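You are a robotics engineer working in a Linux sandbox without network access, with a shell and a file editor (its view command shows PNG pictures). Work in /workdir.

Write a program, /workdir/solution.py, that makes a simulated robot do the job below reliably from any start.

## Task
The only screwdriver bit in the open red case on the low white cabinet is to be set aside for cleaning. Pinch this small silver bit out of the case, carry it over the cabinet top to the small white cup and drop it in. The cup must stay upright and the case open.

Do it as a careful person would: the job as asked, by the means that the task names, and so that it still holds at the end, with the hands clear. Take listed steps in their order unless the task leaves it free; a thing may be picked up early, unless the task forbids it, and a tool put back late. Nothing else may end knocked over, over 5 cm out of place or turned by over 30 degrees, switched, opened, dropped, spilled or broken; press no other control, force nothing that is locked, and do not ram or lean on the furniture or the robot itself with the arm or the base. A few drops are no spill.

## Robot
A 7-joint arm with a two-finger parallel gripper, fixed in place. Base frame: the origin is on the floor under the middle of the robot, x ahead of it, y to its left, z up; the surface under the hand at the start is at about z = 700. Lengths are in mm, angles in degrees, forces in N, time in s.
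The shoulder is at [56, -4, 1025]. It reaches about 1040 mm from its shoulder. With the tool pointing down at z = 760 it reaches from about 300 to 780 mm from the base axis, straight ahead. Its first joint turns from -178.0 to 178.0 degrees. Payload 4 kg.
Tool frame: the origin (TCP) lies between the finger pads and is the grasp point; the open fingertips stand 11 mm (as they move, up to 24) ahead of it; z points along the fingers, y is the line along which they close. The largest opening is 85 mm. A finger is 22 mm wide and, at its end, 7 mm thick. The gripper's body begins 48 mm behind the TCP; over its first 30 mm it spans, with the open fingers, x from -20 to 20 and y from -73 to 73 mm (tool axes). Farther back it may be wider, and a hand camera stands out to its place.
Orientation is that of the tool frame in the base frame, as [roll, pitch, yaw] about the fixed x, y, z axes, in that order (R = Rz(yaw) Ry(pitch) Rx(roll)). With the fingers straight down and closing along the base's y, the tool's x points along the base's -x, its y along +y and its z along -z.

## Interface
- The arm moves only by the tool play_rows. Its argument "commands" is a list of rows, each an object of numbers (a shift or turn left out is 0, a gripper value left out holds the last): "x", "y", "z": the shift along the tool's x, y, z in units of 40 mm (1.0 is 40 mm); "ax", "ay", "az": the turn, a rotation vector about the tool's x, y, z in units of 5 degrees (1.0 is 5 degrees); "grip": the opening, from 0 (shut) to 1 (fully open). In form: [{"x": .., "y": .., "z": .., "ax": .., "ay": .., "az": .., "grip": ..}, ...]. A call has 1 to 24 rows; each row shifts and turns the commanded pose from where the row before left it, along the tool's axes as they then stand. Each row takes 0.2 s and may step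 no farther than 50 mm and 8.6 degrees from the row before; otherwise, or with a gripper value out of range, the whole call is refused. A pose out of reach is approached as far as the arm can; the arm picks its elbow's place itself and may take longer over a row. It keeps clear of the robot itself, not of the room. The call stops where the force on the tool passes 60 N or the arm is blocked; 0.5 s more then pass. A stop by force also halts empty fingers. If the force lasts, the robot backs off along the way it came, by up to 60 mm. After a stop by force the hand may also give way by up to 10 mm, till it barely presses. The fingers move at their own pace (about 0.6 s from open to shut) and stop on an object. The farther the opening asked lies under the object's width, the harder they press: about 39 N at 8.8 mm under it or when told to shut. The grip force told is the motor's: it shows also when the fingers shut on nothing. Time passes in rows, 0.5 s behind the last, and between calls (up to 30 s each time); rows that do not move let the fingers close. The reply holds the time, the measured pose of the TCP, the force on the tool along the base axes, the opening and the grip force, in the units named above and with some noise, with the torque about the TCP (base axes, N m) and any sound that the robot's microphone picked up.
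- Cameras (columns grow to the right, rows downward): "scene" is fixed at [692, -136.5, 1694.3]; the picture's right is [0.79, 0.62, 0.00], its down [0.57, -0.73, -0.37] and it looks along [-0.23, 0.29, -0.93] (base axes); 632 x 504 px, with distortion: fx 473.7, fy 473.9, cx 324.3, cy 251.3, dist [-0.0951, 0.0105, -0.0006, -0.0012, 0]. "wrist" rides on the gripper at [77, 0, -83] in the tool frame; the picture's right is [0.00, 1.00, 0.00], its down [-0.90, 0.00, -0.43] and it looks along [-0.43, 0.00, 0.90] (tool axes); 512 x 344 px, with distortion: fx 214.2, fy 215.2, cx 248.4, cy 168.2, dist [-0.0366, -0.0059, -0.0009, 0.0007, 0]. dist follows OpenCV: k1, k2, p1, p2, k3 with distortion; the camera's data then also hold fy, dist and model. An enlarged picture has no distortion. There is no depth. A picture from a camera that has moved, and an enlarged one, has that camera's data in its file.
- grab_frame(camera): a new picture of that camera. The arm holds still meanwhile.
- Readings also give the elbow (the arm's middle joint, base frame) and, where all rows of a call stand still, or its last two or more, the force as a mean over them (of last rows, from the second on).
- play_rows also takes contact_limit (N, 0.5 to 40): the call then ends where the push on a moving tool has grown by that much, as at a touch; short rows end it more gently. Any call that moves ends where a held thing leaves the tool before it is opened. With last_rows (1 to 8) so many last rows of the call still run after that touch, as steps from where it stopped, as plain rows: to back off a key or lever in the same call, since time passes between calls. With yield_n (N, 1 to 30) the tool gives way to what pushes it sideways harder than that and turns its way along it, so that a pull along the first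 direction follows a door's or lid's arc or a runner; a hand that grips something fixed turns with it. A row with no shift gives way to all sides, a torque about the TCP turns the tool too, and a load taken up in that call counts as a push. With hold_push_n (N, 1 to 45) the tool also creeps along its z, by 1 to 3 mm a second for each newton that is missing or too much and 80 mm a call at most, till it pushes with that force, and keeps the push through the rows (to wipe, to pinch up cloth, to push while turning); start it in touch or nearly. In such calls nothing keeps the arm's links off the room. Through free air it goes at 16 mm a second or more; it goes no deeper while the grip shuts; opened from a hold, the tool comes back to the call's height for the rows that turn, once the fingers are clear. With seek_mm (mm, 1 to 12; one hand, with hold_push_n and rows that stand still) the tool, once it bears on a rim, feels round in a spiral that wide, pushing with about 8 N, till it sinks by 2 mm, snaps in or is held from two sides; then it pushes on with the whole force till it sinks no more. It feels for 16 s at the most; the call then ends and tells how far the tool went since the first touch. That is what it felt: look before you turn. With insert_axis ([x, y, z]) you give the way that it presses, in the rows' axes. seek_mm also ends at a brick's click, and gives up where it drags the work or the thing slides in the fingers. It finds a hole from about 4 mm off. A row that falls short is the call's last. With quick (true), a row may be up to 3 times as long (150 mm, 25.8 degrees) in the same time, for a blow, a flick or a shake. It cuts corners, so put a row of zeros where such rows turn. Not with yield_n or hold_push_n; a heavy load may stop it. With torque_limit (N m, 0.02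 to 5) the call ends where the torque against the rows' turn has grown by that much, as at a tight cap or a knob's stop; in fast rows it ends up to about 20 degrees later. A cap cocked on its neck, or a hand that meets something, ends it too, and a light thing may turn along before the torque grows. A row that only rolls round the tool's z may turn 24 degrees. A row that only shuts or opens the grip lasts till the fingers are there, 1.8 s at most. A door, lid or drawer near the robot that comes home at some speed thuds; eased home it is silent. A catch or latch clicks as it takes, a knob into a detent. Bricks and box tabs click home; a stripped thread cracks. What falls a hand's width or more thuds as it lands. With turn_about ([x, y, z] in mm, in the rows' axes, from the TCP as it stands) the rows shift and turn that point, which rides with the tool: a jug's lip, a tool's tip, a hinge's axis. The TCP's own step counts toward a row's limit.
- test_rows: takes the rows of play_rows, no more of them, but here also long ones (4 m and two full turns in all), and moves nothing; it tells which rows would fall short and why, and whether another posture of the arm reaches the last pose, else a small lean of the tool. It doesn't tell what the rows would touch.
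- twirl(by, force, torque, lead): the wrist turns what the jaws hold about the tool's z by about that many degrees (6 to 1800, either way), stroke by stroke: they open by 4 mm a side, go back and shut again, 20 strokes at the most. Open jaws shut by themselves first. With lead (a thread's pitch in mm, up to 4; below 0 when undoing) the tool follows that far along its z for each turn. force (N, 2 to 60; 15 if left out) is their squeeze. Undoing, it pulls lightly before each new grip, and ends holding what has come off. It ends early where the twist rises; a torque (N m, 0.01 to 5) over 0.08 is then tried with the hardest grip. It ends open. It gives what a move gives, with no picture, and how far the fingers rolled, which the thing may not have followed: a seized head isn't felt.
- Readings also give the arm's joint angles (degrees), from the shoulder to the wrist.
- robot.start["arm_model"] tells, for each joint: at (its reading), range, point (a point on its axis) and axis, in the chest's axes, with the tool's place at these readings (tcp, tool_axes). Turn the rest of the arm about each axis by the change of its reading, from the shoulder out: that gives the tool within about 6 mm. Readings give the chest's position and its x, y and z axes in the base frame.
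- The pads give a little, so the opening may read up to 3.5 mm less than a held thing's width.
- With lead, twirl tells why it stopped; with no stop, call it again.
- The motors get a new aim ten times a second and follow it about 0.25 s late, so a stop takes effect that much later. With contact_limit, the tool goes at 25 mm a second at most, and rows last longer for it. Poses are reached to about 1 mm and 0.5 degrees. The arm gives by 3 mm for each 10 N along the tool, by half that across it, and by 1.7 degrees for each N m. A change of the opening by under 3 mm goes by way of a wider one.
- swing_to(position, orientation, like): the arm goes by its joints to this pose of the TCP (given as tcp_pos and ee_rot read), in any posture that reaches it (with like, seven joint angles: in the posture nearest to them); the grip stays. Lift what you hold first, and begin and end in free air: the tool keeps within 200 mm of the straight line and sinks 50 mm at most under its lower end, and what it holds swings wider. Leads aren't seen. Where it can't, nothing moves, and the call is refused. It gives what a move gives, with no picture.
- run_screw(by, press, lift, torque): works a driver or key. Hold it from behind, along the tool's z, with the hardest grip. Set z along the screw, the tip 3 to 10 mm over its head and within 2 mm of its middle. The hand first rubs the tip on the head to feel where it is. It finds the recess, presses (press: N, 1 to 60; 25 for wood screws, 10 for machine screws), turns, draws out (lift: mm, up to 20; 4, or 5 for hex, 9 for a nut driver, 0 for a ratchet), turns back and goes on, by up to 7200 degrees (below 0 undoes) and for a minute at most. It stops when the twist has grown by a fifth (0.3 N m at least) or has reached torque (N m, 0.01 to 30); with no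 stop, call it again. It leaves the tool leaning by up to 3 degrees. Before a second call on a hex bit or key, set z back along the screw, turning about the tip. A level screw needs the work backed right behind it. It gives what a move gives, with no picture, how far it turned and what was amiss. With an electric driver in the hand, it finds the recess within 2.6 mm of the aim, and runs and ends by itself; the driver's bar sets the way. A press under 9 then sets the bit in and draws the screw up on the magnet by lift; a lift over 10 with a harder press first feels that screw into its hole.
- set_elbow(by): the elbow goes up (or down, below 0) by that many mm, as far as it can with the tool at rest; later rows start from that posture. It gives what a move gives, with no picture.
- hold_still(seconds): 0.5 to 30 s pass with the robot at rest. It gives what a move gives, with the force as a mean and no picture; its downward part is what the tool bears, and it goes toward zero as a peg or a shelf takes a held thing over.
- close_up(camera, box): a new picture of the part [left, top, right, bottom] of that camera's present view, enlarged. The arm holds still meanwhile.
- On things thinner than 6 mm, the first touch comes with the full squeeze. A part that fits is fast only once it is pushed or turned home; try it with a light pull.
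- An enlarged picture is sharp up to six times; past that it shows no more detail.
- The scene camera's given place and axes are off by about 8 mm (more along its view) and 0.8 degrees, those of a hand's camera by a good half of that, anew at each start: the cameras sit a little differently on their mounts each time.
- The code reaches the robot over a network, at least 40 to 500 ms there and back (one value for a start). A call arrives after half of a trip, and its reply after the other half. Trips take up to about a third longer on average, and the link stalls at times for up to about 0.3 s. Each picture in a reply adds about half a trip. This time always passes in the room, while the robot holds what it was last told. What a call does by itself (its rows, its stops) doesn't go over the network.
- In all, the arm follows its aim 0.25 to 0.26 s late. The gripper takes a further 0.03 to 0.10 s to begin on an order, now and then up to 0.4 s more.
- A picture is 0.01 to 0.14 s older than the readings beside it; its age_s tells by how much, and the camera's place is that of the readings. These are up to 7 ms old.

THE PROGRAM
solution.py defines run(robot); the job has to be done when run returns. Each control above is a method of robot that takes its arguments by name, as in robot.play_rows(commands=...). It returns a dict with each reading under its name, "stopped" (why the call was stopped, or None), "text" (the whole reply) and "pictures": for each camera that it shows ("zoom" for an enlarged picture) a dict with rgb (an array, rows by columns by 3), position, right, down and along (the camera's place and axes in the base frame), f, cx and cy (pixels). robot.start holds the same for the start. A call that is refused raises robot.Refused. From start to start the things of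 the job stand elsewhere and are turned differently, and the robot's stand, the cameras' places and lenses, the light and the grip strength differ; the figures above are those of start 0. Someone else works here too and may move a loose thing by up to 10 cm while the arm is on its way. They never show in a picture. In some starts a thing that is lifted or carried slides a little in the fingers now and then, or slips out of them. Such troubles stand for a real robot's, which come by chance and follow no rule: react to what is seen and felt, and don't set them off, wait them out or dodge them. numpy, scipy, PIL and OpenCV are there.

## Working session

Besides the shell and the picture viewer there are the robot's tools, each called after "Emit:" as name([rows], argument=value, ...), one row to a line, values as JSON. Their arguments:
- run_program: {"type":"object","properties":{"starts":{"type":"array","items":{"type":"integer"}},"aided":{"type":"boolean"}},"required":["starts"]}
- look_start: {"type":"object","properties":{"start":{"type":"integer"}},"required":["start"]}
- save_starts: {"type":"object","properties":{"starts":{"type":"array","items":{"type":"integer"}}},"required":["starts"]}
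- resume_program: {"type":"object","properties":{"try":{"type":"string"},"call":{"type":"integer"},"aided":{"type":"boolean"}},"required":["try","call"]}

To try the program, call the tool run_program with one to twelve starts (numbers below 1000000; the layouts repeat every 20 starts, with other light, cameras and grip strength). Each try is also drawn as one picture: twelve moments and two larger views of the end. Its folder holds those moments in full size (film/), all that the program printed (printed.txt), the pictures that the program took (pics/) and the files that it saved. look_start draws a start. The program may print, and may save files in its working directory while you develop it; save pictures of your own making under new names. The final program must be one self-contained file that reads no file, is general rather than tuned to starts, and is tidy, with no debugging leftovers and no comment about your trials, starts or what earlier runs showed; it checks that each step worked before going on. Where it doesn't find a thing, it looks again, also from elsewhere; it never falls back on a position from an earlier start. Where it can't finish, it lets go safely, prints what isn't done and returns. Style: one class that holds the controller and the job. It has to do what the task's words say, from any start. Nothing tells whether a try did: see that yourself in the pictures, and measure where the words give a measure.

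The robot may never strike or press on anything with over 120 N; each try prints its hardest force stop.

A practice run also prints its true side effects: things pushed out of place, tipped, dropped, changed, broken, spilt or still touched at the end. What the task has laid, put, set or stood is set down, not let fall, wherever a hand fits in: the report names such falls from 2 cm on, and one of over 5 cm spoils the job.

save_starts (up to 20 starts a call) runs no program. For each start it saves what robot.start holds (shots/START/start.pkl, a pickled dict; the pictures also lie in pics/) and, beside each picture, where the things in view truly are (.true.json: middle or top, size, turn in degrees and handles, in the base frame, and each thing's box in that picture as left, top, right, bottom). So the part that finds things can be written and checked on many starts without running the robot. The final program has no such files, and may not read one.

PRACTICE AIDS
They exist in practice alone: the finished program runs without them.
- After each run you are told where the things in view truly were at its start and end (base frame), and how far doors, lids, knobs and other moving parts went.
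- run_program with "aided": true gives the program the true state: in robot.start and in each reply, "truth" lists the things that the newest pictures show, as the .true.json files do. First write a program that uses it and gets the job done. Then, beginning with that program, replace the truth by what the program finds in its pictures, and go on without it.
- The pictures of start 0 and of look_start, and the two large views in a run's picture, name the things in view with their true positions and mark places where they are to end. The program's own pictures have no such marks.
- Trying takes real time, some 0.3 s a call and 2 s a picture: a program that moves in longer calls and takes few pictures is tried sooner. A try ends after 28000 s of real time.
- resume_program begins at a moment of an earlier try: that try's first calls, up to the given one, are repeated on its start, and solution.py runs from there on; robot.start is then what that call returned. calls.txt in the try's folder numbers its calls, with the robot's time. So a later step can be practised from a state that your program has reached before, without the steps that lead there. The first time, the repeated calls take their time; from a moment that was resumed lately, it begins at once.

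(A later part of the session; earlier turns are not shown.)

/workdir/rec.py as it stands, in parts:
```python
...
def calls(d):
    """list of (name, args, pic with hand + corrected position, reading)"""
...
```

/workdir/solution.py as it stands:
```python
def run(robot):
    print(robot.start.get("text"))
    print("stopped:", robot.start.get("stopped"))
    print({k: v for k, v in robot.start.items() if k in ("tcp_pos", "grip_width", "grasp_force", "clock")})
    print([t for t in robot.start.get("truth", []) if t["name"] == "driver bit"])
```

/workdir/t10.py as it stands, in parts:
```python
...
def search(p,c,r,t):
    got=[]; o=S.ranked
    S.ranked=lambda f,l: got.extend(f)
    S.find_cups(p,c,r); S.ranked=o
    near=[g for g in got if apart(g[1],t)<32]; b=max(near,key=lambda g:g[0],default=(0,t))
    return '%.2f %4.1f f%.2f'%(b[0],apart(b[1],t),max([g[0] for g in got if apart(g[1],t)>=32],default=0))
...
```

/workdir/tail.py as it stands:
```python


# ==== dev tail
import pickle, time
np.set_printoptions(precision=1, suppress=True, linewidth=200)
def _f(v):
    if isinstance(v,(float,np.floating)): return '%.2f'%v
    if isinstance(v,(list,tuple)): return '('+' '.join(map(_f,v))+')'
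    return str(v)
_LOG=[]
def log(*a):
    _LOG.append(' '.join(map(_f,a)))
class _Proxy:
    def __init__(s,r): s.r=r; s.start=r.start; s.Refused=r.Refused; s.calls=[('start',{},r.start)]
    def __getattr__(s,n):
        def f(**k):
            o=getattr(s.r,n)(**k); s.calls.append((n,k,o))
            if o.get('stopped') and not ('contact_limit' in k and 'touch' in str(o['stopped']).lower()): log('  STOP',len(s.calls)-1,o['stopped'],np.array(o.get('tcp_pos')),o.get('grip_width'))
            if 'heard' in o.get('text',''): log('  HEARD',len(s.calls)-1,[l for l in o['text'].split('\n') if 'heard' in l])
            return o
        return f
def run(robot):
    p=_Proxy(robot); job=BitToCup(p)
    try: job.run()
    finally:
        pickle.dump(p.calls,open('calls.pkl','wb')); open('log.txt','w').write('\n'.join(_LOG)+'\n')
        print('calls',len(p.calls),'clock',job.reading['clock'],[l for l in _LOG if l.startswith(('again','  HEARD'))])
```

Emit:
resume_program(try="019_start319", call=23, aided=true)

```text
start 319: the program ran to its end; ended at 42 s after 0 calls; force stops 0; side effects: driver bit is still touched; picture: runs/020_start319/film.png
truly, at the start (base frame, mm): driver bit middle [739.0, -37.0, 707.0], turned -124.0 degrees; small white cup middle [406.0, 228.0, 739.0], turned -27.0 degrees; power brick middle [382.0, 117.0, 715.0], turned -135.0 degrees; coiled cable middle [606.0, 6.0, 708.0]; bit case middle [768.0, -7.0, 710.0], turned -135.0 degrees; bit case lid middle [807.0, -46.0, 752.0], turned to 120.0 degrees (shut 0.0, open 120.0)
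truly, at the end (base frame, mm): driver bit middle [410.0, 232.0, 823.0], turned -87.0 degrees; small white cup middle [406.0, 228.0, 739.0], turned -27.0 degrees; power brick middle [382.0, 117.0, 715.0], turned -135.0 degrees; coiled cable middle [606.0, 6.0, 708.0]; thin lead middle [443.0, -56.0, 582.0]; drive cable middle [507.0, -117.0, 608.0]
truly, parts that move: bit case lid turns from 0 (shut) to 120 (open) degrees: 120 at the start, 120 to 120 on the way, 120 at the end
clock: 42.0
tcp_pos: [407.8, 231.5, 847.3]
ee_rot: [179.9, -0.1, -176.7]
force: [-0.4, -0.1, 0.0]
moment: [0.04, 0.03, 0.01]
grip_width: 5.9
grasp_force: 40.5
joint angles: [15.6, 32.4, -25.4, 107.7, 19.2, 44.0, 131.7]
elbow: [278.0, 54.9, 1380.1]
joints allow a turn about the tool's z of: [360.0, -90.0]
chest position: [-0.0, -0.0, 1024.9]
chest axes: [[1.0, 0.0, 0.0], [0.0, 1.0, 0.0], [0.0, 0.0, 1.0]]
stopped: None
{'clock': 42.0, 'tcp_pos': [407.8, 231.5, 847.3], 'grip_width': 5.9, 'grasp_force': 40.5}
[{'name': 'driver bit', 'centre': [410.0, 232.0, 823.0], 'size': [6.0, 25.0, 6.0], 'yaw': -87.0, 'tilt': 0, 'foot_top_z': [820.0, 826.0]}]
```

Emit:
resume_program(try="019_start319", call=22, aided=true)

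```text
start 319: the program ran to its end; ended at 39 s after 0 calls; force stops 0; side effects: driver bit is still touched; picture: runs/021_start319/film.png
truly, at the start (base frame, mm): driver bit middle [739.0, -37.0, 707.0], turned -124.0 degrees; small white cup middle [406.0, 228.0, 739.0], turned -27.0 degrees; power brick middle [382.0, 117.0, 715.0], turned -135.0 degrees; coiled cable middle [606.0, 6.0, 708.0]; bit case middle [768.0, -7.0, 710.0], turned -135.0 degrees; bit case lid middle [807.0, -46.0, 752.0], turned to 120.0 degrees (shut 0.0, open 120.0)
truly, at the end (base frame, mm): driver bit middle [763.0, 199.0, 823.0], turned -104.0 degrees; small white cup middle [406.0, 228.0, 739.0], turned -27.0 degrees; bit case middle [768.0, -7.0, 710.0], turned -135.0 degrees; bit case lid middle [807.0, -47.0, 752.0], turned to 120.0 degrees (shut 0.0, open 120.0); coiled cable middle [606.0, 6.0, 708.0]; power brick middle [382.0, 117.0, 715.0], turned -135.0 degrees
truly, parts that move: bit case lid turns from 0 (shut) to 120 (open) degrees: 120 at the start, 120 to 120 on the way, 120 at the end
clock: 39.0
tcp_pos: [758.6, 199.7, 843.5]
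ee_rot: [179.5, 6.1, 165.8]
force: [-0.4, -0.2, -0.5]
moment: [0.06, 0.02, 0.02]
grip_width: 5.9
grasp_force: 40.5
joint angles: [13.1, 67.4, -17.4, 31.0, 19.4, 77.7, 143.3]
elbow: [440.0, 82.9, 1187.1]
joints allow a turn about the tool's z of: [330.0, -30.0]
chest position: [-0.0, -0.0, 1024.9]
chest axes: [[1.0, 0.0, 0.0], [0.0, 1.0, 0.0], [0.0, 0.0, 1.0]]
stopped: None
{'clock': 39.0, 'tcp_pos': [758.6, 199.7, 843.5], 'grip_width': 5.9, 'grasp_force': 40.5}
[{'name': 'driver bit', 'centre': [763.0, 199.0, 823.0], 'size': [6.0, 25.0, 6.0], 'yaw': -104.0, 'tilt': 6, 'foot_top_z': [818.0, 827.0]}]
```

Emit:
resume_program(try="019_start319", call=20, aided=true)

```text
start 319: the program ran to its end; ended at 35 s after 0 calls; force stops 0; side effects: driver bit is still touched; picture: runs/022_start319/film.png
truly, at the start (base frame, mm): driver bit middle [739.0, -37.0, 707.0], turned -124.0 degrees; small white cup middle [406.0, 228.0, 739.0], turned -27.0 degrees; power brick middle [382.0, 117.0, 715.0], turned -135.0 degrees; coiled cable middle [606.0, 6.0, 708.0]; bit case middle [768.0, -7.0, 710.0], turned -135.0 degrees; bit case lid middle [807.0, -46.0, 752.0], turned to 120.0 degrees (shut 0.0, open 120.0)
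truly, at the end (base frame, mm): driver bit middle [740.0, -34.0, 707.0], turned -123.0 degrees; small white cup middle [406.0, 228.0, 739.0], turned -27.0 degrees; bit case middle [768.0, -7.0, 710.0], turned -135.0 degrees; bit case lid middle [807.0, -47.0, 752.0], turned to 120.0 degrees (shut 0.0, open 120.0); coiled cable middle [606.0, 6.0, 708.0]; drive cable middle [507.0, -117.0, 608.0]; thin lead middle [443.0, -56.0, 582.0]; power brick middle [382.0, 117.0, 715.0], turned -135.0 degrees
truly, parts that move: bit case lid turns from 0 (shut) to 120 (open) degrees: 120 at the start, 120 to 120 on the way, 120 at the end
clock: 34.9
tcp_pos: [738.3, -32.2, 728.2]
ee_rot: [-179.7, -0.1, 147.0]
force: [-0.6, 0.2, 0.4]
mean force: [0.14, 0.19, 0.77]
moment: [-0.01, 0.02, 0.01]
grip_width: 6.1
grasp_force: 40.2
joint angles: [-7.5, 70.9, -15.0, 44.6, 15.8, 66.2, 142.9]
elbow: [451.8, -57.3, 1162.3]
joints allow a turn about the tool's z of: [340.0, -40.0]
chest position: [-0.0, -0.0, 1024.9]
chest axes: [[1.0, 0.0, 0.0], [0.0, 1.0, 0.0], [0.0, 0.0, 1.0]]
stopped: None
{'clock': 34.9, 'tcp_pos': [738.3, -32.2, 728.2], 'grip_width': 6.1, 'grasp_force': 40.2}
[{'name': 'driver bit', 'centre': [740.0, -34.0, 707.0], 'size': [6.0, 25.0, 6.0], 'yaw': -123.0, 'tilt': 1, 'foot_top_z': [704.0, 710.0]}]
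```

```bash
cd /workdir && cat core.py tail.py > devsol.py && cp final_ok.py solution.py && cmp solution.py runs/019_start319/solution.py && cat > t22.py <<'EOF'
import pickle,glob,numpy as np
from scipy.spatial.transform import Rotation as R
n=0;big=0
for d in sorted(glob.glob('runs/0[01]*')):
    try: C=pickle.load(open(d+'/calls.pkl','rb'))
    except Exception: continue
    seq=[];allseq=[]
    for i,(name,k,o) in enumerate(C):
        if 'tcp_pos' not in o: continue
        held=o['grasp_force']>10 and 4<o['grip_width']<9
        T=[t for t in o.get('truth',[]) if t['name']=='driver bit']
        if held and T:
            ax=R.from_euler('xyz',o['ee_rot'],degrees=True).as_matrix()
            seq.append((i,(np.array(T[0]['centre'])-o['tcp_pos'])@ax))
        elif not held and seq: allseq.append(seq); seq=[]
    for s in allseq:
        P=np.array([p for _,p in s]); n+=1
        if len(s)>1 and np.ptp(P,axis=0).max()>1.8:
            big+=1; print(d[5:],[(i,np.round(p,1).tolist()) for i,p in s])
print(n,big)
EOF
python3 t22.py | cut -c1-330
```

```text
008_start133 [(21, [-1.5, -0.1, 21.6]), (22, [-1.7, -0.2, 22.2]), (23, [-1.7, -0.1, 23.9]), (25, [-1.1, 0.1, 23.4]), (27, [-1.6, -0.2, 23.9])]
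008_start135 [(21, [-2.4, 0.2, 21.4]), (22, [-2.5, -0.7, 22.6]), (23, [-1.6, -0.4, 24.0]), (25, [-1.7, 0.2, 23.7]), (27, [-1.8, 0.5, 23.7])]
008_start139 [(21, [-3.0, 0.2, 21.3]), (22, [-3.3, -0.4, 21.2]), (23, [-2.6, -0.2, 23.2]), (25, [-2.9, -0.4, 22.8]), (27, [-3.2, -0.1, 23.1])]
009_start155 [(18, [-3.4, 0.6, 21.3]), (19, [-3.4, 0.5, 21.0]), (20, [-2.6, 0.1, 23.0])]
010_start4060 [(18, [-3.7, -0.2, 23.4]), (19, [-3.3, -0.3, 23.4]), (20, [-3.2, -0.5, 26.1]), (22, [-2.7, 0.4, 26.3]), (24, [-3.0, -0.6, 25.9])]
013_start183 [(20, [-2.7, -0.3, 21.3]), (21, [-2.8, -0.1, 21.3]), (22, [-2.5, 0.2, 21.1]), (23, [-3.1, 0.1, 21.4]), (25, [-2.8, 0.1, 21.7]), (27, [-1.7, -0.2, 23.2]), (29, [-1.9, 0.5, 22.9]), (30, [-2.4, 0.0, 23.4]), (31, [-2.6, 0.1, 23.2]), (32, [-1.6, 0.0, 22.8]), (33, [-2.3, 0.5, 22.9])]
013_start187 [(29, [-1.2, -0.0, 21.2]), (30, [-0.6, 0.4, 23.3]), (31, [-1.1, 0.2, 23.7]), (32, [-1.3, 0.2, 23.3]), (34, [-1.2, -0.3, 23.1]), (36, [-0.9, 0.2, 23.6])]
013_start191 [(28, [-1.9, 0.0, 21.5]), (29, [-2.4, -0.2, 21.3]), (30, [-1.3, 0.2, 20.9]), (31, [-1.7, -0.2, 22.6]), (33, [-1.6, -0.3, 22.7]), (35, [-1.9, -0.3, 23.0])]
013_start195 [(20, [-2.1, -0.2, 21.4]), (21, [-2.3, 0.5, 20.8]), (22, [-2.7, -0.2, 21.2]), (23, [-3.0, -0.2, 21.4]), (24, [-2.3, -0.3, 21.8]), (26, [-2.0, 0.3, 21.2]), (27, [-2.3, -0.4, 21.1]), (29, [-2.4, -0.3, 21.4]), (31, [-2.6, -0.0, 22.5]), (32, [-2.5, -0.2, 23.7]), (33, [-2.3, 0.1, 24.3]), (34, [-2.2, 0.2, 23.5]), (35, [-1
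017_start245 [(52, [-6.7, 0.5, 22.1]), (53, [-6.9, -0.2, 22.2]), (54, [-6.7, 0.5, 23.5]), (55, [-6.2, 0.0, 24.8]), (57, [-6.4, -0.4, 24.9]), (59, [-6.2, 0.2, 24.1])]
171 10
```

```bash
cd /workdir && cat > t23.py <<'EOF'
import pickle,glob,re,numpy as np
from scipy.spatial.transform import Rotation as R
rows=[]
for d in sorted(glob.glob('runs/0[01]*')):
    try: C=pickle.load(open(d+'/calls.pkl','rb'))
    except Exception: continue
    st=int(re.search(r'start(\d+)',d).group(1))
    seq=[];allseq=[]
    for i,(name,k,o) in enumerate(C):
        if 'tcp_pos' not in o: continue
        held=o['grasp_force']>10 and 4<o['grip_width']<9
        T=[t for t in o.get('truth',[]) if t['name']=='driver bit']
        if held and T:
            ax=R.from_euler('xyz',o['ee_rot'],degrees=True).as_matrix()
            seq.append((i,(np.array(T[0]['centre'])-o['tcp_pos'])@ax,o['grasp_force'],o['grip_width'],o['clock'],T[0].get('tilt')))
        elif not held and seq: allseq.append(seq); seq=[]
    for s in allseq:
        if len(s)>=4: rows.append((st%20,st,d[5:8],s))
for l,st,r,s in sorted(rows,key=lambda r:r[:2]):
    z=[p[1][2] for p in s]
    print(l,st,r,'F%.0f'%s[-1][2],'w%.1f'%s[-1][3],'z',' '.join('%.1f'%v for v in z),'  <<<' if z[-1]-z[0]>1.2 else '')
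EOF
python3 t23.py | cut -c1-130
```

```text
0 140 008 F37 w5.9 z 23.2 23.0 23.5 23.2 23.7 
0 160 011 F25 w6.0 z 23.5 23.1 24.5 24.6 
0 180 012 F18 w6.0 z 21.3 21.4 21.3 21.1 21.3 20.9 
0 200 014 F26 w6.0 z 23.2 23.0 23.8 23.6 22.9 23.3 
0 4060 010 F28 w6.0 z 23.4 23.4 26.1 26.3 25.9   <<<
1 141 008 F38 w5.9 z 22.8 23.3 24.2 23.9 24.0 
1 161 011 F36 w6.0 z 23.2 23.4 23.6 23.2 23.7 
1 181 012 F35 w6.0 z 22.4 22.6 22.3 22.5 
1 181 012 F36 w6.1 z 25.0 25.0 24.5 25.2 24.6 25.0 
1 201 014 F37 w5.9 z 23.1 23.2 22.7 22.9 22.8 23.0 
1 241 016 F22 w5.9 z 22.4 22.2 22.0 22.5 22.5 22.3 
1 261 017 F20 w6.0 z 22.4 22.6 22.2 22.8 22.4 22.7 
1 5081 010 F42 w6.1 z 23.2 22.8 23.8 23.1 23.0 
2 142 008 F43 w6.0 z 21.2 21.5 21.0 21.0 21.1 
2 182 013 F26 w5.9 z 21.6 22.1 21.2 21.3 21.4 21.5 
2 262 017 F35 w5.9 z 22.2 22.5 22.3 22.4 22.9 23.9   <<<
2 6102 010 F35 w6.1 z 21.5 21.3 21.6 21.2 21.4 
3 143 008 F36 w6.2 z 21.4 21.2 21.4 21.1 21.4 21.7 20.9 
3 183 013 F31 w5.9 z 21.3 21.3 21.1 21.4 21.7 23.2 22.9 23.4 23.2 22.8 22.9   <<<
3 183 013 F30 w5.7 z 21.4 21.4 21.2 20.9 21.5 21.0 
3 263 017 F19 w6.1 z 21.5 21.4 21.5 21.7 21.9 21.5 
3 7123 010 F38 w6.1 z 21.0 21.8 21.8 21.5 21.4 
4 144 011 F39 w5.9 z 21.3 20.8 21.1 20.7 21.1 21.1 
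4 204 014 F43 w5.8 z 21.3 21.3 21.3 21.8 21.6 21.8 
4 224 016 F23 w6.1 z 21.2 21.7 20.9 21.6 20.8 21.0 
4 8144 010 F38 w6.2 z 21.5 20.9 20.8 21.8 21.2 
5 145 009 F26 w5.9 z 21.9 21.7 21.6 21.8 22.4 
5 165 011 F28 w5.9 z 23.8 23.0 23.2 24.0 23.5 23.2 
5 185 014 F36 w6.1 z 21.9 22.4 22.8 22.1 22.1 22.1 
5 245 017 F32 w6.3 z 22.1 22.2 23.5 24.8 24.9 24.1   <<<
5 9165 010 F34 w5.9 z 21.2 20.4 21.4 22.1 21.5 
6 146 009 F41 w6.2 z 21.2 21.6 21.5 21.5 20.9 
6 186 013 F30 w5.8 z 21.2 21.1 21.4 21.4 21.0 21.1 
6 266 017 F24 w6.6 z 21.3 21.0 21.6 20.8 21.8 
6 10186 010 F24 w5.9 z 21.4 20.9 22.0 22.0 22.7   <<<
7 147 009 F38 w6.3 z 21.0 21.6 20.9 20.8 21.3 
7 187 013 F35 w5.8 z 21.2 23.3 23.7 23.3 23.1 23.6   <<<
7 11207 010 F35 w5.8 z 21.5 21.5 22.2 22.9 22.1 
8 148 011 F30 w5.7 z 21.1 21.7 21.0 20.7 21.3 21.2 
8 188 013 F38 w6.0 z 21.6 21.0 21.7 21.2 21.3 21.8 
8 12228 010 F38 w6.2 z 21.0 21.7 21.6 21.2 20.7 
9 149 009 F21 w6.0 z 21.5 21.3 21.5 21.0 21.4 
9 189 013 F35 w6.3 z 21.3 21.3 21.4 21.6 21.1 21.3 
9 269 017 F32 w6.1 z 21.5 21.0 21.2 21.3 
10 170 012 F23 w6.0 z 21.2 20.9 21.5 21.7 20.9 21.4 21.1 
10 190 013 F29 w6.0 z 21.2 21.3 21.0 21.6 21.5 21.2 
10 270 017 F24 w6.1 z 21.6 22.1 21.5 21.8 21.6 21.9 
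11 171 012 F31 w6.0 z 24.0 23.5 23.9 23.8 23.8 24.2 
11 191 013 F41 w6.0 z 21.5 21.3 20.9 22.6 22.7 23.0   <<<
11 251 016 F34 w5.9 z 21.0 21.5 21.0 20.9 20.8 21.2 20.8 
12 132 008 F39 w6.1 z 21.5 21.7 21.4 21.3 21.8 
12 152 011 F42 w6.1 z 21.3 20.8 21.3 21.6 21.5 20.8 20.7 
12 172 012 F34 w5.8 z 21.2 21.0 21.9 21.3 21.3 22.0 
12 212 014 F28 w6.0 z 21.7 22.3 22.1 21.9 21.7 21.4 
13 133 008 F32 w6.0 z 21.6 22.2 23.9 23.4 23.9   <<<
13 153 009 F36 w5.9 z 20.1 20.2 20.9 21.1 20.7 
13 173 012 F28 w6.0 z 21.2 21.1 21.4 21.0 21.0 20.8 
13 193 013 F38 w6.0 z 21.2 21.6 21.4 22.1 21.2 22.2 
13 213 014 F37 w5.8 z 21.4 21.4 21.7 20.8 21.8 21.3 
14 134 008 F36 w5.9 z 21.6 21.0 21.2 21.4 21.8 
14 154 011 F23 w6.0 z 21.2 21.5 21.6 21.4 21.1 21.2 20.8 
14 174 012 F43 w6.0 z 23.1 24.5 23.9 24.5 23.5 23.7 
15 135 008 F27 w5.9 z 21.4 22.6 24.0 23.7 23.7   <<<
15 175 012 F34 w6.1 z 22.1 22.3 21.9 21.8 22.0 21.5 
15 195 013 F25 w6.1 z 21.4 20.8 21.2 21.4 21.8 21.2 21.1 21.4 22.5 23.7 24.3 23.5 24.0   <<<
15 195 013 F25 w5.9 z 21.2 21.1 21.0 21.8 21.4 21.2 
15 215 014 F37 w6.1 z 21.2 21.3 21.2 21.1 21.2 20.8 21.2 21.5 
15 255 016 F26 w6.0 z 21.2 21.4 21.4 21.3 21.2 20.8 
16 136 008 F26 w6.0 z 21.6 21.4 21.4 21.7 21.7 
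16 156 011 F38 w6.0 z 21.2 21.0 21.7 21.4 21.4 
16 216 014 F26 w5.9 z 21.5 21.8 21.4 21.2 21.7 21.5 21.5 21.4 
17 137 008 F38 w6.2 z 21.6 21.7 21.3 20.8 21.9 
17 157 011 F31 w6.0 z 20.1 20.4 20.8 20.5 
17 177 012 F20 w6.0 z 22.1 22.0 21.6 22.1 21.9 21.7 
17 217 014 F31 w6.0 z 22.0 21.9 22.4 22.8 22.7 22.2 22.8 22.6 22.3 22.0 22.3 
17 237 016 F38 w5.8 z 21.1 21.6 21.4 20.8 20.7 21.2 
17 1017 010 F43 w6.1 z 21.4 21.8 21.6 21.8 21.3 
18 138 008 F40 w6.1 z 21.5 20.9 21.1 21.6 21.8 
18 158 011 F30 w6.1 z 23.0 23.0 23.2 22.4 23.1 22.4 
18 178 012 F36 w6.1 z 26.3 26.4 26.2 26.5 26.1 26.7 
18 238 016 F34 w6.0 z 22.2 22.7 22.6 22.8 22.1 22.9 
18 258 016 F36 w6.1 z 21.4 20.6 20.8 20.7 20.9 21.3 
18 2038 010 F40 w6.3 z 21.5 21.5 21.4 21.7 21.1 
19 139 008 F28 w6.1 z 21.3 21.2 23.2 22.8 23.1   <<<
19 159 011 F36 w5.6 z 21.5 22.1 21.9 21.4 21.4 21.7 
19 179 012 F39 w6.0 z 21.2 21.6 21.6 21.7 20.6 21.2 
19 219 014 F34 w6.0 z 21.4 21.7 21.2 21.4 21.3 21.5 21.0 21.2 
19 3059 010 F21 w5.9 z 21.4 21.0 21.6 21.2 20.9 
```

Emit:
run_program(starts=[15400,26421,37442,48463,59485,60506,71527,82548,93569,104590,115613,126635])

```text
start 15400: the program ran to its end; ended at 85 s after 35 calls; force stops 0; side effects: none; picture: runs/023_start15400/film.png
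truly, at the start (base frame, mm): driver bit middle [809.0, -37.0, 707.0], turned -124.0 degrees; small white cup middle [410.0, 266.0, 739.0], turned 106.0 degrees; power brick middle [453.0, 117.0, 715.0], turned -135.0 degrees; coiled cable middle [677.0, 6.0, 708.0]
truly, at the end (base frame, mm): driver bit middle [406.0, 265.0, 711.0], turned -83.0 degrees; small white cup middle [410.0, 266.0, 739.0], turned 106.0 degrees; power brick middle [453.0, 117.0, 715.0], turned -135.0 degrees; coiled cable middle [677.0, 6.0, 708.0]
truly, parts that move: bit case lid turns from 0 (shut) to 120 (open) degrees: 120 at the start, 120 to 120 on the way, 120 at the end
Done: the bit lies in the cup.

start 26421: the program ran to its end; ended at 80 s after 35 calls; force stops 0; side effects: none; picture: runs/023_start26421/film.png
truly, at the start (base frame, mm): driver bit middle [809.0, -37.0, 707.0], turned -124.0 degrees; small white cup middle [642.0, 204.0, 739.0], turned 109.0 degrees; power brick middle [453.0, 117.0, 715.0], turned -135.0 degrees; coiled cable middle [677.0, 6.0, 708.0]; drive cable middle [577.0, -117.0, 608.0]; thin lead middle [514.0, -56.0, 582.0]; bit case lid middle [878.0, -46.0, 752.0], turned to 120.0 degrees (shut 0.0, open 120.0)
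truly, at the end (base frame, mm): driver bit middle [637.0, 205.0, 711.0], turned -94.0 degrees; small white cup middle [642.0, 204.0, 739.0], turned 109.0 degrees; coiled cable middle [677.0, 6.0, 708.0]; power brick middle [453.0, 117.0, 715.0], turned -135.0 degrees; bit case middle [840.0, -5.0, 710.0], turned -135.0 degrees; bit case lid middle [879.0, -45.0, 752.0], turned to 120.0 degrees (shut 0.0, open 120.0)
truly, parts that move: bit case lid turns from 0 (shut) to 120 (open) degrees: 120 at the start, 120 to 120 on the way, 120 at the end
Done: the bit lies in the cup.

start 37442: the program ran to its end; ended at 59 s after 35 calls; force stops 0; side effects: none; picture: runs/023_start37442/film.png
truly, at the start (base frame, mm): driver bit middle [739.0, -37.0, 707.0], turned -124.0 degrees; small white cup middle [575.0, 235.0, 739.0], turned 160.0 degrees; coiled cable middle [606.0, 6.0, 708.0]; power brick middle [382.0, 117.0, 715.0], turned -135.0 degrees; bit case middle [768.0, -7.0, 710.0], turned -135.0 degrees; bit case lid middle [807.0, -46.0, 752.0], turned to 120.0 degrees (shut 0.0, open 120.0); drive cable middle [507.0, -117.0, 608.0]; thin lead middle [443.0, -56.0, 582.0]
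truly, at the end (base frame, mm): driver bit middle [576.0, 235.0, 711.0], turned -96.0 degrees; small white cup middle [575.0, 235.0, 739.0], turned 160.0 degrees; coiled cable middle [606.0, 6.0, 708.0]; power brick middle [382.0, 117.0, 715.0], turned -135.0 degrees; bit case middle [768.0, -6.0, 710.0], turned -135.0 degrees; bit case lid middle [808.0, -46.0, 752.0], turned to 120.0 degrees (shut 0.0, open 120.0)
truly, parts that move: bit case lid turns from 0 (shut) to 120 (open) degrees: 120 at the start, 120 to 120 on the way, 120 at the end
Done: the bit lies in the cup.

start 48463: the program ran to its end; ended at 63 s after 35 calls; force stops 0; side effects: none; picture: runs/023_start48463/film.png
truly, at the start (base frame, mm): driver bit middle [739.0, -37.0, 707.0], turned -124.0 degrees; small white cup middle [558.0, 271.0, 739.0], turned -33.0 degrees; power brick middle [382.0, 117.0, 715.0], turned -135.0 degrees; coiled cable middle [606.0, 6.0, 708.0]; bit case middle [768.0, -7.0, 710.0], turned -135.0 degrees; bit case lid middle [807.0, -46.0, 752.0], turned to 120.0 degrees (shut 0.0, open 120.0); drive cable middle [507.0, -117.0, 608.0]; thin lead middle [443.0, -56.0, 582.0]
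truly, at the end (base frame, mm): driver bit middle [561.0, 271.0, 711.0], turned -92.0 degrees; small white cup middle [558.0, 271.0, 739.0], turned -33.0 degrees; coiled cable middle [606.0, 6.0, 708.0]; power brick middle [382.0, 117.0, 715.0], turned -135.0 degrees; bit case middle [769.0, -7.0, 710.0], turned -135.0 degrees; bit case lid middle [809.0, -46.0, 752.0], turned to 120.0 degrees (shut 0.0, open 120.0)
truly, parts that move: bit case lid turns from 0 (shut) to 120 (open) degrees: 120 at the start, 120 to 120 on the way, 120 at the end
Done: the bit lies in the cup.

start 59485: the program ran to its end; ended at 63 s after 35 calls; force stops 0; side effects: none; picture: runs/023_start59485/film.png
truly, at the start (base frame, mm): driver bit middle [774.0, -72.0, 707.0], turned -124.0 degrees; small white cup middle [460.0, 164.0, 739.0], turned 48.0 degrees; power brick middle [417.0, 81.0, 715.0], turned -135.0 degrees
truly, at the end (base frame, mm): driver bit middle [462.0, 164.0, 711.0], turned -97.0 degrees; small white cup middle [460.0, 164.0, 739.0], turned 48.0 degrees; power brick middle [417.0, 81.0, 715.0], turned -135.0 degrees; coiled cable middle [642.0, -29.0, 708.0]; bit case middle [803.0, -43.0, 710.0], turned -135.0 degrees; thin lead middle [479.0, -91.0, 582.0]; bit case lid middle [842.0, -82.0, 752.0], turned to 120.0 degrees (shut 0.0, open 120.0); drive cable middle [542.0, -152.0, 608.0]
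truly, parts that move: bit case lid turns from 0 (shut) to 120 (open) degrees: 120 at the start, 120 to 120 on the way, 120 at the end
Done: the bit lies in the cup.

start 60506: the program ran to its end; ended at 62 s after 35 calls; force stops 0; side effects: none; picture: runs/023_start60506/film.png
truly, at the start (base frame, mm): driver bit middle [739.0, -37.0, 707.0], turned -124.0 degrees; small white cup middle [588.0, 262.0, 739.0], turned -124.0 degrees; power brick middle [382.0, 117.0, 715.0], turned -135.0 degrees; coiled cable middle [606.0, 6.0, 708.0]; bit case middle [768.0, -7.0, 710.0], turned -135.0 degrees; bit case lid middle [807.0, -46.0, 752.0], turned to 120.0 degrees (shut 0.0, open 120.0)
truly, at the end (base frame, mm): driver bit middle [589.0, 262.0, 711.0], turned -94.0 degrees; small white cup middle [588.0, 262.0, 739.0], turned -124.0 degrees; coiled cable middle [606.0, 6.0, 708.0]; power brick middle [382.0, 117.0, 715.0], turned -135.0 degrees; bit case middle [768.0, -6.0, 710.0], turned -135.0 degrees; bit case lid middle [808.0, -46.0, 752.0], turned to 120.0 degrees (shut 0.0, open 120.0)
truly, parts that move: bit case lid turns from 0 (shut) to 120 (open) degrees: 120 at the start, 120 to 120 on the way, 120 at the end
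Done: the bit lies in the cup.

start 71527: the program ran to its end; ended at 67 s after 35 calls; force stops 0; side effects: none; picture: runs/023_start71527/film.png
truly, at the start (base frame, mm): driver bit middle [774.0, -1.0, 707.0], turned -124.0 degrees; small white cup middle [531.0, 374.0, 739.0], turned 40.0 degrees; coiled cable middle [642.0, 41.0, 708.0]; drive cable middle [542.0, -81.0, 608.0]
truly, at the end (base frame, mm): driver bit middle [535.0, 377.0, 711.0], turned -82.0 degrees; small white cup middle [531.0, 374.0, 739.0], turned 40.0 degrees; power brick middle [417.0, 152.0, 715.0], turned -135.0 degrees; coiled cable middle [642.0, 41.0, 708.0]
truly, parts that move: bit case lid turns from 0 (shut) to 120 (open) degrees: 120 at the start, 120 to 120 on the way, 120 at the end
Done: the bit lies in the cup.

start 82548: the program ran to its end; ended at 55 s after 35 calls; force stops 0; side effects: none; picture: runs/023_start82548/film.png
truly, at the start (base frame, mm): driver bit middle [739.0, -37.0, 707.0], turned -124.0 degrees; small white cup middle [533.0, 272.0, 739.0], turned 79.0 degrees; power brick middle [382.0, 117.0, 715.0], turned -135.0 degrees; coiled cable middle [606.0, 6.0, 708.0]
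truly, at the end (base frame, mm): driver bit middle [532.0, 271.0, 711.0], turned -90.0 degrees; small white cup middle [533.0, 272.0, 739.0], turned 79.0 degrees; power brick middle [382.0, 117.0, 715.0], turned -135.0 degrees; coiled cable middle [606.0, 6.0, 708.0]; bit case middle [769.0, -7.0, 710.0], turned -135.0 degrees; bit case lid middle [808.0, -47.0, 752.0], turned to 120.0 degrees (shut 0.0, open 120.0)
truly, parts that move: bit case lid turns from 0 (shut) to 120 (open) degrees: 120 at the start, 120 to 120 on the way, 120 at the end
Done: the bit lies in the cup.

start 93569: the program ran to its end; ended at 73 s after 35 calls; force stops 0; side effects: none; picture: runs/023_start93569/film.png
truly, at the start (base frame, mm): driver bit middle [739.0, -37.0, 707.0], turned -124.0 degrees; small white cup middle [596.0, 271.0, 739.0], turned 126.0 degrees
truly, at the end (base frame, mm): driver bit middle [598.0, 271.0, 711.0], turned -93.0 degrees; small white cup middle [596.0, 271.0, 739.0], turned 126.0 degrees; coiled cable middle [606.0, 6.0, 708.0]; bit case middle [768.0, -6.0, 710.0], turned -135.0 degrees; power brick middle [382.0, 117.0, 715.0], turned -135.0 degrees; bit case lid middle [808.0, -45.0, 752.0], turned to 120.0 degrees (shut 0.0, open 120.0)
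truly, parts that move: bit case lid turns from 0 (shut) to 120 (open) degrees: 120 at the start, 120 to 120 on the way, 120 at the end
Done: the bit lies in the cup.

start 104590: the program ran to its end; ended at 65 s after 35 calls; force stops 0; side effects: none; picture: runs/023_start104590/film.png
truly, at the start (base frame, mm): driver bit middle [739.0, -37.0, 707.0], turned -124.0 degrees; small white cup middle [525.0, 231.0, 739.0], turned 97.0 degrees; coiled cable middle [606.0, 6.0, 708.0]; drive cable middle [507.0, -117.0, 608.0]; bit case lid middle [807.0, -46.0, 752.0], turned to 120.0 degrees (shut 0.0, open 120.0); bit case middle [768.0, -7.0, 710.0], turned -135.0 degrees; power brick middle [382.0, 117.0, 715.0], turned -135.0 degrees
truly, at the end (base frame, mm): driver bit middle [528.0, 229.0, 711.0], turned -93.0 degrees; small white cup middle [525.0, 231.0, 739.0], turned 97.0 degrees; power brick middle [382.0, 117.0, 715.0], turned -135.0 degrees; coiled cable middle [606.0, 6.0, 708.0]; bit case middle [768.0, -7.0, 710.0], turned -135.0 degrees; bit case lid middle [807.0, -47.0, 752.0], turned to 120.0 degrees (shut 0.0, open 120.0)
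truly, parts that move: bit case lid turns from 0 (shut) to 120 (open) degrees: 120 at the start, 120 to 120 on the way, 120 at the end
Done: the bit lies in the cup.

start 115613: the program ran to its end; ended at 65 s after 38 calls; force stops 0; side effects: none; picture: runs/023_start115613/film.png
truly, at the start (base frame, mm): driver bit middle [739.0, -37.0, 707.0], turned -124.0 degrees; small white cup middle [416.0, 200.0, 739.0], turned -127.0 degrees; power brick middle [382.0, 117.0, 715.0], turned -135.0 degrees; coiled cable middle [606.0, 6.0, 708.0]
truly, at the end (base frame, mm): driver bit middle [420.0, 199.0, 711.0], turned -90.0 degrees; small white cup middle [416.0, 200.0, 739.0], turned -127.0 degrees; power brick middle [382.0, 117.0, 715.0], turned -135.0 degrees; coiled cable middle [606.0, 6.0, 708.0]; bit case middle [768.0, -7.0, 710.0], turned -135.0 degrees; thin lead middle [443.0, -56.0, 582.0]; drive cable middle [507.0, -117.0, 608.0]; bit case lid middle [807.0, -47.0, 752.0], turned to 120.0 degrees (shut 0.0, open 120.0)
truly, parts that move: bit case lid turns from 0 (shut) to 120 (open) degrees: 120 at the start, 120 to 120 on the way, 120 at the end
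Done: the bit lies in the cup.

start 126635: the program ran to its end; ended at 60 s after 35 calls; force stops 0; side effects: none; picture: runs/023_start126635/film.png
truly, at the start (base frame, mm): driver bit middle [739.0, -37.0, 707.0], turned -124.0 degrees; small white cup middle [612.0, 497.0, 739.0], turned 163.0 degrees; power brick middle [382.0, 117.0, 715.0], turned -135.0 degrees; coiled cable middle [606.0, 6.0, 708.0]
truly, at the end (base frame, mm): driver bit middle [619.0, 498.0, 711.0], turned -79.0 degrees; small white cup middle [612.0, 497.0, 739.0], turned 163.0 degrees
truly, parts that move: bit case lid turns from 0 (shut) to 120 (open) degrees: 120 at the start, 120 to 120 on the way, 120 at the end
Done: the bit lies in the cup.
```

Emit:
run_program(starts=[237654,348676,459698,560719,671740,782761,893785,904807,515833,626855,737879,848891])

```text
start 237654: the program ran to its end; ended at 64 s after 35 calls; force stops 0; side effects: none; picture: runs/024_start237654/film.png
truly, at the start (base frame, mm): driver bit middle [774.0, -1.0, 707.0], turned -124.0 degrees; small white cup middle [600.0, 318.0, 739.0], turned 69.0 degrees
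truly, at the end (base frame, mm): driver bit middle [603.0, 319.0, 711.0], turned -89.0 degrees; small white cup middle [600.0, 318.0, 739.0], turned 69.0 degrees; coiled cable middle [642.0, 41.0, 708.0]; power brick middle [417.0, 152.0, 715.0], turned -135.0 degrees; bit case middle [804.0, 29.0, 710.0], turned -135.0 degrees; bit case lid middle [843.0, -10.0, 752.0], turned to 120.0 degrees (shut 0.0, open 120.0)
truly, parts that move: bit case lid turns from 0 (shut) to 120 (open) degrees: 120 at the start, 120 to 120 on the way, 120 at the end
Done: the bit lies in the cup.

start 348676: the program ran to its end; ended at 66 s after 35 calls; force stops 0; side effects: none; picture: runs/024_start348676/film.png
truly, at the start (base frame, mm): driver bit middle [739.0, -37.0, 707.0], turned -124.0 degrees; small white cup middle [698.0, 434.0, 739.0], turned 92.0 degrees; coiled cable middle [606.0, 6.0, 708.0]; drive cable middle [507.0, -117.0, 608.0]
truly, at the end (base frame, mm): driver bit middle [705.0, 435.0, 711.0], turned -82.0 degrees; small white cup middle [698.0, 434.0, 739.0], turned 92.0 degrees
truly, parts that move: bit case lid turns from 0 (shut) to 120 (open) degrees: 120 at the start, 120 to 120 on the way, 120 at the end
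Done: the bit lies in the cup.

start 459698: the program ran to its end; ended at 54 s after 35 calls; force stops 0; side effects: none; picture: runs/024_start459698/film.png
truly, at the start (base frame, mm): driver bit middle [774.0, -1.0, 707.0], turned -124.0 degrees; small white cup middle [623.0, 414.0, 739.0], turned -118.0 degrees; power brick middle [417.0, 152.0, 715.0], turned -135.0 degrees; coiled cable middle [642.0, 41.0, 708.0]; drive cable middle [542.0, -81.0, 608.0]
truly, at the end (base frame, mm): driver bit middle [624.0, 412.0, 711.0], turned -81.0 degrees; small white cup middle [623.0, 414.0, 739.0], turned -118.0 degrees; power brick middle [417.0, 152.0, 715.0], turned -135.0 degrees; coiled cable middle [642.0, 41.0, 708.0]
truly, parts that move: bit case lid turns from 0 (shut) to 120 (open) degrees: 120 at the start, 120 to 120 on the way, 120 at the end
Done: the bit lies in the cup.

start 560719: the program ran to its end; ended at 69 s after 35 calls; force stops 0; side effects: none; picture: runs/024_start560719/film.png
truly, at the start (base frame, mm): driver bit middle [739.0, -37.0, 707.0], turned -124.0 degrees; small white cup middle [406.0, 228.0, 739.0], turned -27.0 degrees; coiled cable middle [606.0, 6.0, 708.0]; drive cable middle [507.0, -117.0, 608.0]; bit case lid middle [807.0, -46.0, 752.0], turned to 120.0 degrees (shut 0.0, open 120.0)
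truly, at the end (base frame, mm): driver bit middle [407.0, 229.0, 711.0], turned -85.0 degrees; small white cup middle [406.0, 228.0, 739.0], turned -27.0 degrees; power brick middle [382.0, 117.0, 715.0], turned -135.0 degrees; coiled cable middle [606.0, 6.0, 708.0]; thin lead middle [443.0, -56.0, 582.0]; bit case middle [768.0, -7.0, 710.0], turned -135.0 degrees
truly, parts that move: bit case lid turns from 0 (shut) to 120 (open) degrees: 120 at the start, 120 to 120 on the way, 120 at the end
Done: the bit lies in the cup.

start 671740: the program ran to its end; ended at 57 s after 35 calls; force stops 0; side effects: none; picture: runs/024_start671740/film.png
truly, at the start (base frame, mm): driver bit middle [809.0, -37.0, 707.0], turned -124.0 degrees; small white cup middle [410.0, 266.0, 739.0], turned 106.0 degrees; power brick middle [453.0, 117.0, 715.0], turned -135.0 degrees
truly, at the end (base frame, mm): driver bit middle [400.0, 267.0, 711.0], turned -98.0 degrees; small white cup middle [410.0, 266.0, 739.0], turned 106.0 degrees; power brick middle [453.0, 117.0, 715.0], turned -135.0 degrees; coiled cable middle [677.0, 6.0, 708.0]
truly, parts that move: bit case lid turns from 0 (shut) to 120 (open) degrees: 120 at the start, 120 to 120 on the way, 120 at the end
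Done: the bit lies in the cup.

start 782761: the program ran to its end; ended at 56 s after 35 calls; force stops 0; side effects: none; picture: runs/024_start782761/film.png
truly, at the start (base frame, mm): driver bit middle [809.0, -37.0, 707.0], turned -124.0 degrees; small white cup middle [642.0, 204.0, 739.0], turned 109.0 degrees; power brick middle [453.0, 117.0, 715.0], turned -135.0 degrees; coiled cable middle [677.0, 6.0, 708.0]; drive cable middle [577.0, -117.0, 608.0]; thin lead middle [514.0, -56.0, 582.0]
truly, at the end (base frame, mm): driver bit middle [632.0, 205.0, 711.0], turned -92.0 degrees; small white cup middle [642.0, 204.0, 739.0], turned 109.0 degrees; coiled cable middle [677.0, 6.0, 708.0]; bit case middle [839.0, -6.0, 710.0], turned -135.0 degrees; power brick middle [453.0, 117.0, 715.0], turned -135.0 degrees; bit case lid middle [879.0, -45.0, 752.0], turned to 120.0 degrees (shut 0.0, open 120.0)
truly, parts that move: bit case lid turns from 0 (shut) to 120 (open) degrees: 120 at the start, 120 to 120 on the way, 120 at the end
Done: the bit lies in the cup.

start 893785: the program ran to its end; ended at 65 s after 35 calls; force stops 0; side effects: none; picture: runs/024_start893785/film.png
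truly, at the start (base frame, mm): driver bit middle [774.0, -72.0, 707.0], turned -124.0 degrees; small white cup middle [460.0, 164.0, 739.0], turned 48.0 degrees; power brick middle [417.0, 81.0, 715.0], turned -135.0 degrees; coiled cable middle [642.0, -29.0, 708.0]
truly, at the end (base frame, mm): driver bit middle [459.0, 162.0, 711.0], turned -69.0 degrees; small white cup middle [460.0, 164.0, 739.0], turned 48.0 degrees; power brick middle [417.0, 81.0, 715.0], turned -135.0 degrees; coiled cable middle [642.0, -29.0, 708.0]; bit case middle [803.0, -42.0, 710.0], turned -135.0 degrees; thin lead middle [479.0, -91.0, 582.0]; drive cable middle [542.0, -152.0, 608.0]; bit case lid middle [843.0, -82.0, 752.0], turned to 120.0 degrees (shut 0.0, open 120.0)
truly, parts that move: bit case lid turns from 0 (shut) to 120 (open) degrees: 120 at the start, 120 to 120 on the way, 120 at the end
Done: the bit lies in the cup.

start 904807: the program ran to its end; ended at 69 s after 35 calls; force stops 0; side effects: none; picture: runs/024_start904807/film.png
truly, at the start (base frame, mm): driver bit middle [774.0, -1.0, 707.0], turned -124.0 degrees; small white cup middle [531.0, 374.0, 739.0], turned 40.0 degrees; coiled cable middle [642.0, 41.0, 708.0]; drive cable middle [542.0, -81.0, 608.0]; bit case lid middle [843.0, -11.0, 752.0], turned to 120.0 degrees (shut 0.0, open 120.0)
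truly, at the end (base frame, mm): driver bit middle [533.0, 374.0, 711.0], turned -81.0 degrees; small white cup middle [531.0, 374.0, 739.0], turned 40.0 degrees; power brick middle [417.0, 152.0, 715.0], turned -135.0 degrees; coiled cable middle [642.0, 41.0, 708.0]
truly, parts that move: bit case lid turns from 0 (shut) to 120 (open) degrees: 120 at the start, 120 to 120 on the way, 120 at the end
Done: the bit lies in the cup.

start 515833: the program ran to its end; ended at 56 s after 35 calls; force stops 0; side effects: none; picture: runs/024_start515833/film.png
truly, at the start (base frame, mm): driver bit middle [739.0, -37.0, 707.0], turned -124.0 degrees; small white cup middle [416.0, 200.0, 739.0], turned -127.0 degrees; power brick middle [382.0, 117.0, 715.0], turned -135.0 degrees
truly, at the end (base frame, mm): driver bit middle [418.0, 200.0, 711.0], turned -90.0 degrees; small white cup middle [416.0, 200.0, 739.0], turned -127.0 degrees; power brick middle [382.0, 117.0, 715.0], turned -135.0 degrees; coiled cable middle [606.0, 6.0, 708.0]; bit case middle [769.0, -6.0, 710.0], turned -135.0 degrees; thin lead middle [443.0, -56.0, 582.0]; drive cable middle [507.0, -117.0, 608.0]; bit case lid middle [808.0, -46.0, 752.0], turned to 120.0 degrees (shut 0.0, open 120.0)
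truly, parts that move: bit case lid turns from 0 (shut) to 120 (open) degrees: 120 at the start, 120 to 120 on the way, 120 at the end
Done: the bit lies in the cup.

start 626855: the program ran to its end; ended at 62 s after 35 calls; force stops 0; side effects: none; picture: runs/024_start626855/film.png
truly, at the start (base frame, mm): driver bit middle [739.0, -37.0, 707.0], turned -124.0 degrees; small white cup middle [612.0, 497.0, 739.0], turned 163.0 degrees; power brick middle [382.0, 117.0, 715.0], turned -135.0 degrees
truly, at the end (base frame, mm): driver bit middle [623.0, 498.0, 711.0], turned -93.0 degrees; small white cup middle [612.0, 497.0, 739.0], turned 163.0 degrees
truly, parts that move: bit case lid turns from 0 (shut) to 120 (open) degrees: 120 at the start, 120 to 120 on the way, 120 at the end
Done: the bit lies in the cup.

start 737879: the program ran to its end; ended at 56 s after 35 calls; force stops 0; side effects: none; picture: runs/024_start737879/film.png
truly, at the start (base frame, mm): driver bit middle [739.0, -37.0, 707.0], turned -124.0 degrees; small white cup middle [406.0, 228.0, 739.0], turned -27.0 degrees; power brick middle [382.0, 117.0, 715.0], turned -135.0 degrees; coiled cable middle [606.0, 6.0, 708.0]
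truly, at the end (base frame, mm): driver bit middle [407.0, 228.0, 711.0], turned -87.0 degrees; small white cup middle [406.0, 228.0, 739.0], turned -27.0 degrees; power brick middle [382.0, 117.0, 715.0], turned -135.0 degrees; coiled cable middle [606.0, 6.0, 708.0]; thin lead middle [443.0, -56.0, 582.0]; bit case middle [768.0, -7.0, 710.0], turned -135.0 degrees
truly, parts that move: bit case lid turns from 0 (shut) to 120 (open) degrees: 120 at the start, 120 to 120 on the way, 120 at the end
Done: the bit lies in the cup.

start 848891: the program ran to its end; ended at 52 s after 35 calls; force stops 0; side effects: none; picture: runs/024_start848891/film.png
truly, at the start (base frame, mm): driver bit middle [774.0, -1.0, 707.0], turned -124.0 degrees; small white cup middle [638.0, 287.0, 739.0], turned 42.0 degrees; power brick middle [417.0, 152.0, 715.0], turned -135.0 degrees; coiled cable middle [642.0, 41.0, 708.0]
truly, at the end (base frame, mm): driver bit middle [641.0, 286.0, 711.0], turned -93.0 degrees; small white cup middle [638.0, 287.0, 739.0], turned 42.0 degrees; coiled cable middle [642.0, 41.0, 708.0]; bit case middle [804.0, 30.0, 710.0], turned -135.0 degrees; power brick middle [417.0, 152.0, 715.0], turned -135.0 degrees; bit case lid middle [843.0, -10.0, 752.0], turned to 120.0 degrees (shut 0.0, open 120.0)
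truly, parts that move: bit case lid turns from 0 (shut) to 120 (open) degrees: 120 at the start, 120 to 120 on the way, 120 at the end
Done: the bit lies in the cup.
```

```bash
cd /workdir && cmp solution.py final.py && cmp solution.py runs/024_start848891/solution.py && echo "solution.py is the tested final"; cat runs/023_start115613/calls.txt | tr '\n' ';'; echo
```

```text
solution.py is the tested final
1 4.8 s swing_to;2 5.7 s play_rows;3 6.0 s close_up;4 7.5 s play_rows;5 7.7 s close_up;6 13.7 s play_rows;7 13.9 s grab_frame;8 15.1 s grab_frame;9 19.1 s play_rows;10 19.3 s grab_frame;11 22.5 s play_rows;12 22.8 s grab_frame;13 26.2 s play_rows;14 26.5 s grab_frame;15 27.2 s close_up;16 30.0 s play_rows;17 31.5 s play_rows;18 34.9 s play_rows;19 35.1 s close_up;20 37.8 s play_rows;21 40.0 s play_rows;22 41.8 s play_rows;23 43.1 s play_rows;24 45.1 s play_rows;25 47.8 s play_rows;26 51.0 s play_rows;27 51.2 s grab_frame;28 53.6 s play_rows;29 53.9 s grab_frame;30 56.8 s play_rows;31 57.1 s grab_frame;32 58.5 s play_rows;33 60.0 s play_rows;34 61.2 s play_rows;35 61.5 s grab_frame;36 61.9 s close_up;37 63.7 s play_rows;38 65.3 s play_rows;
```

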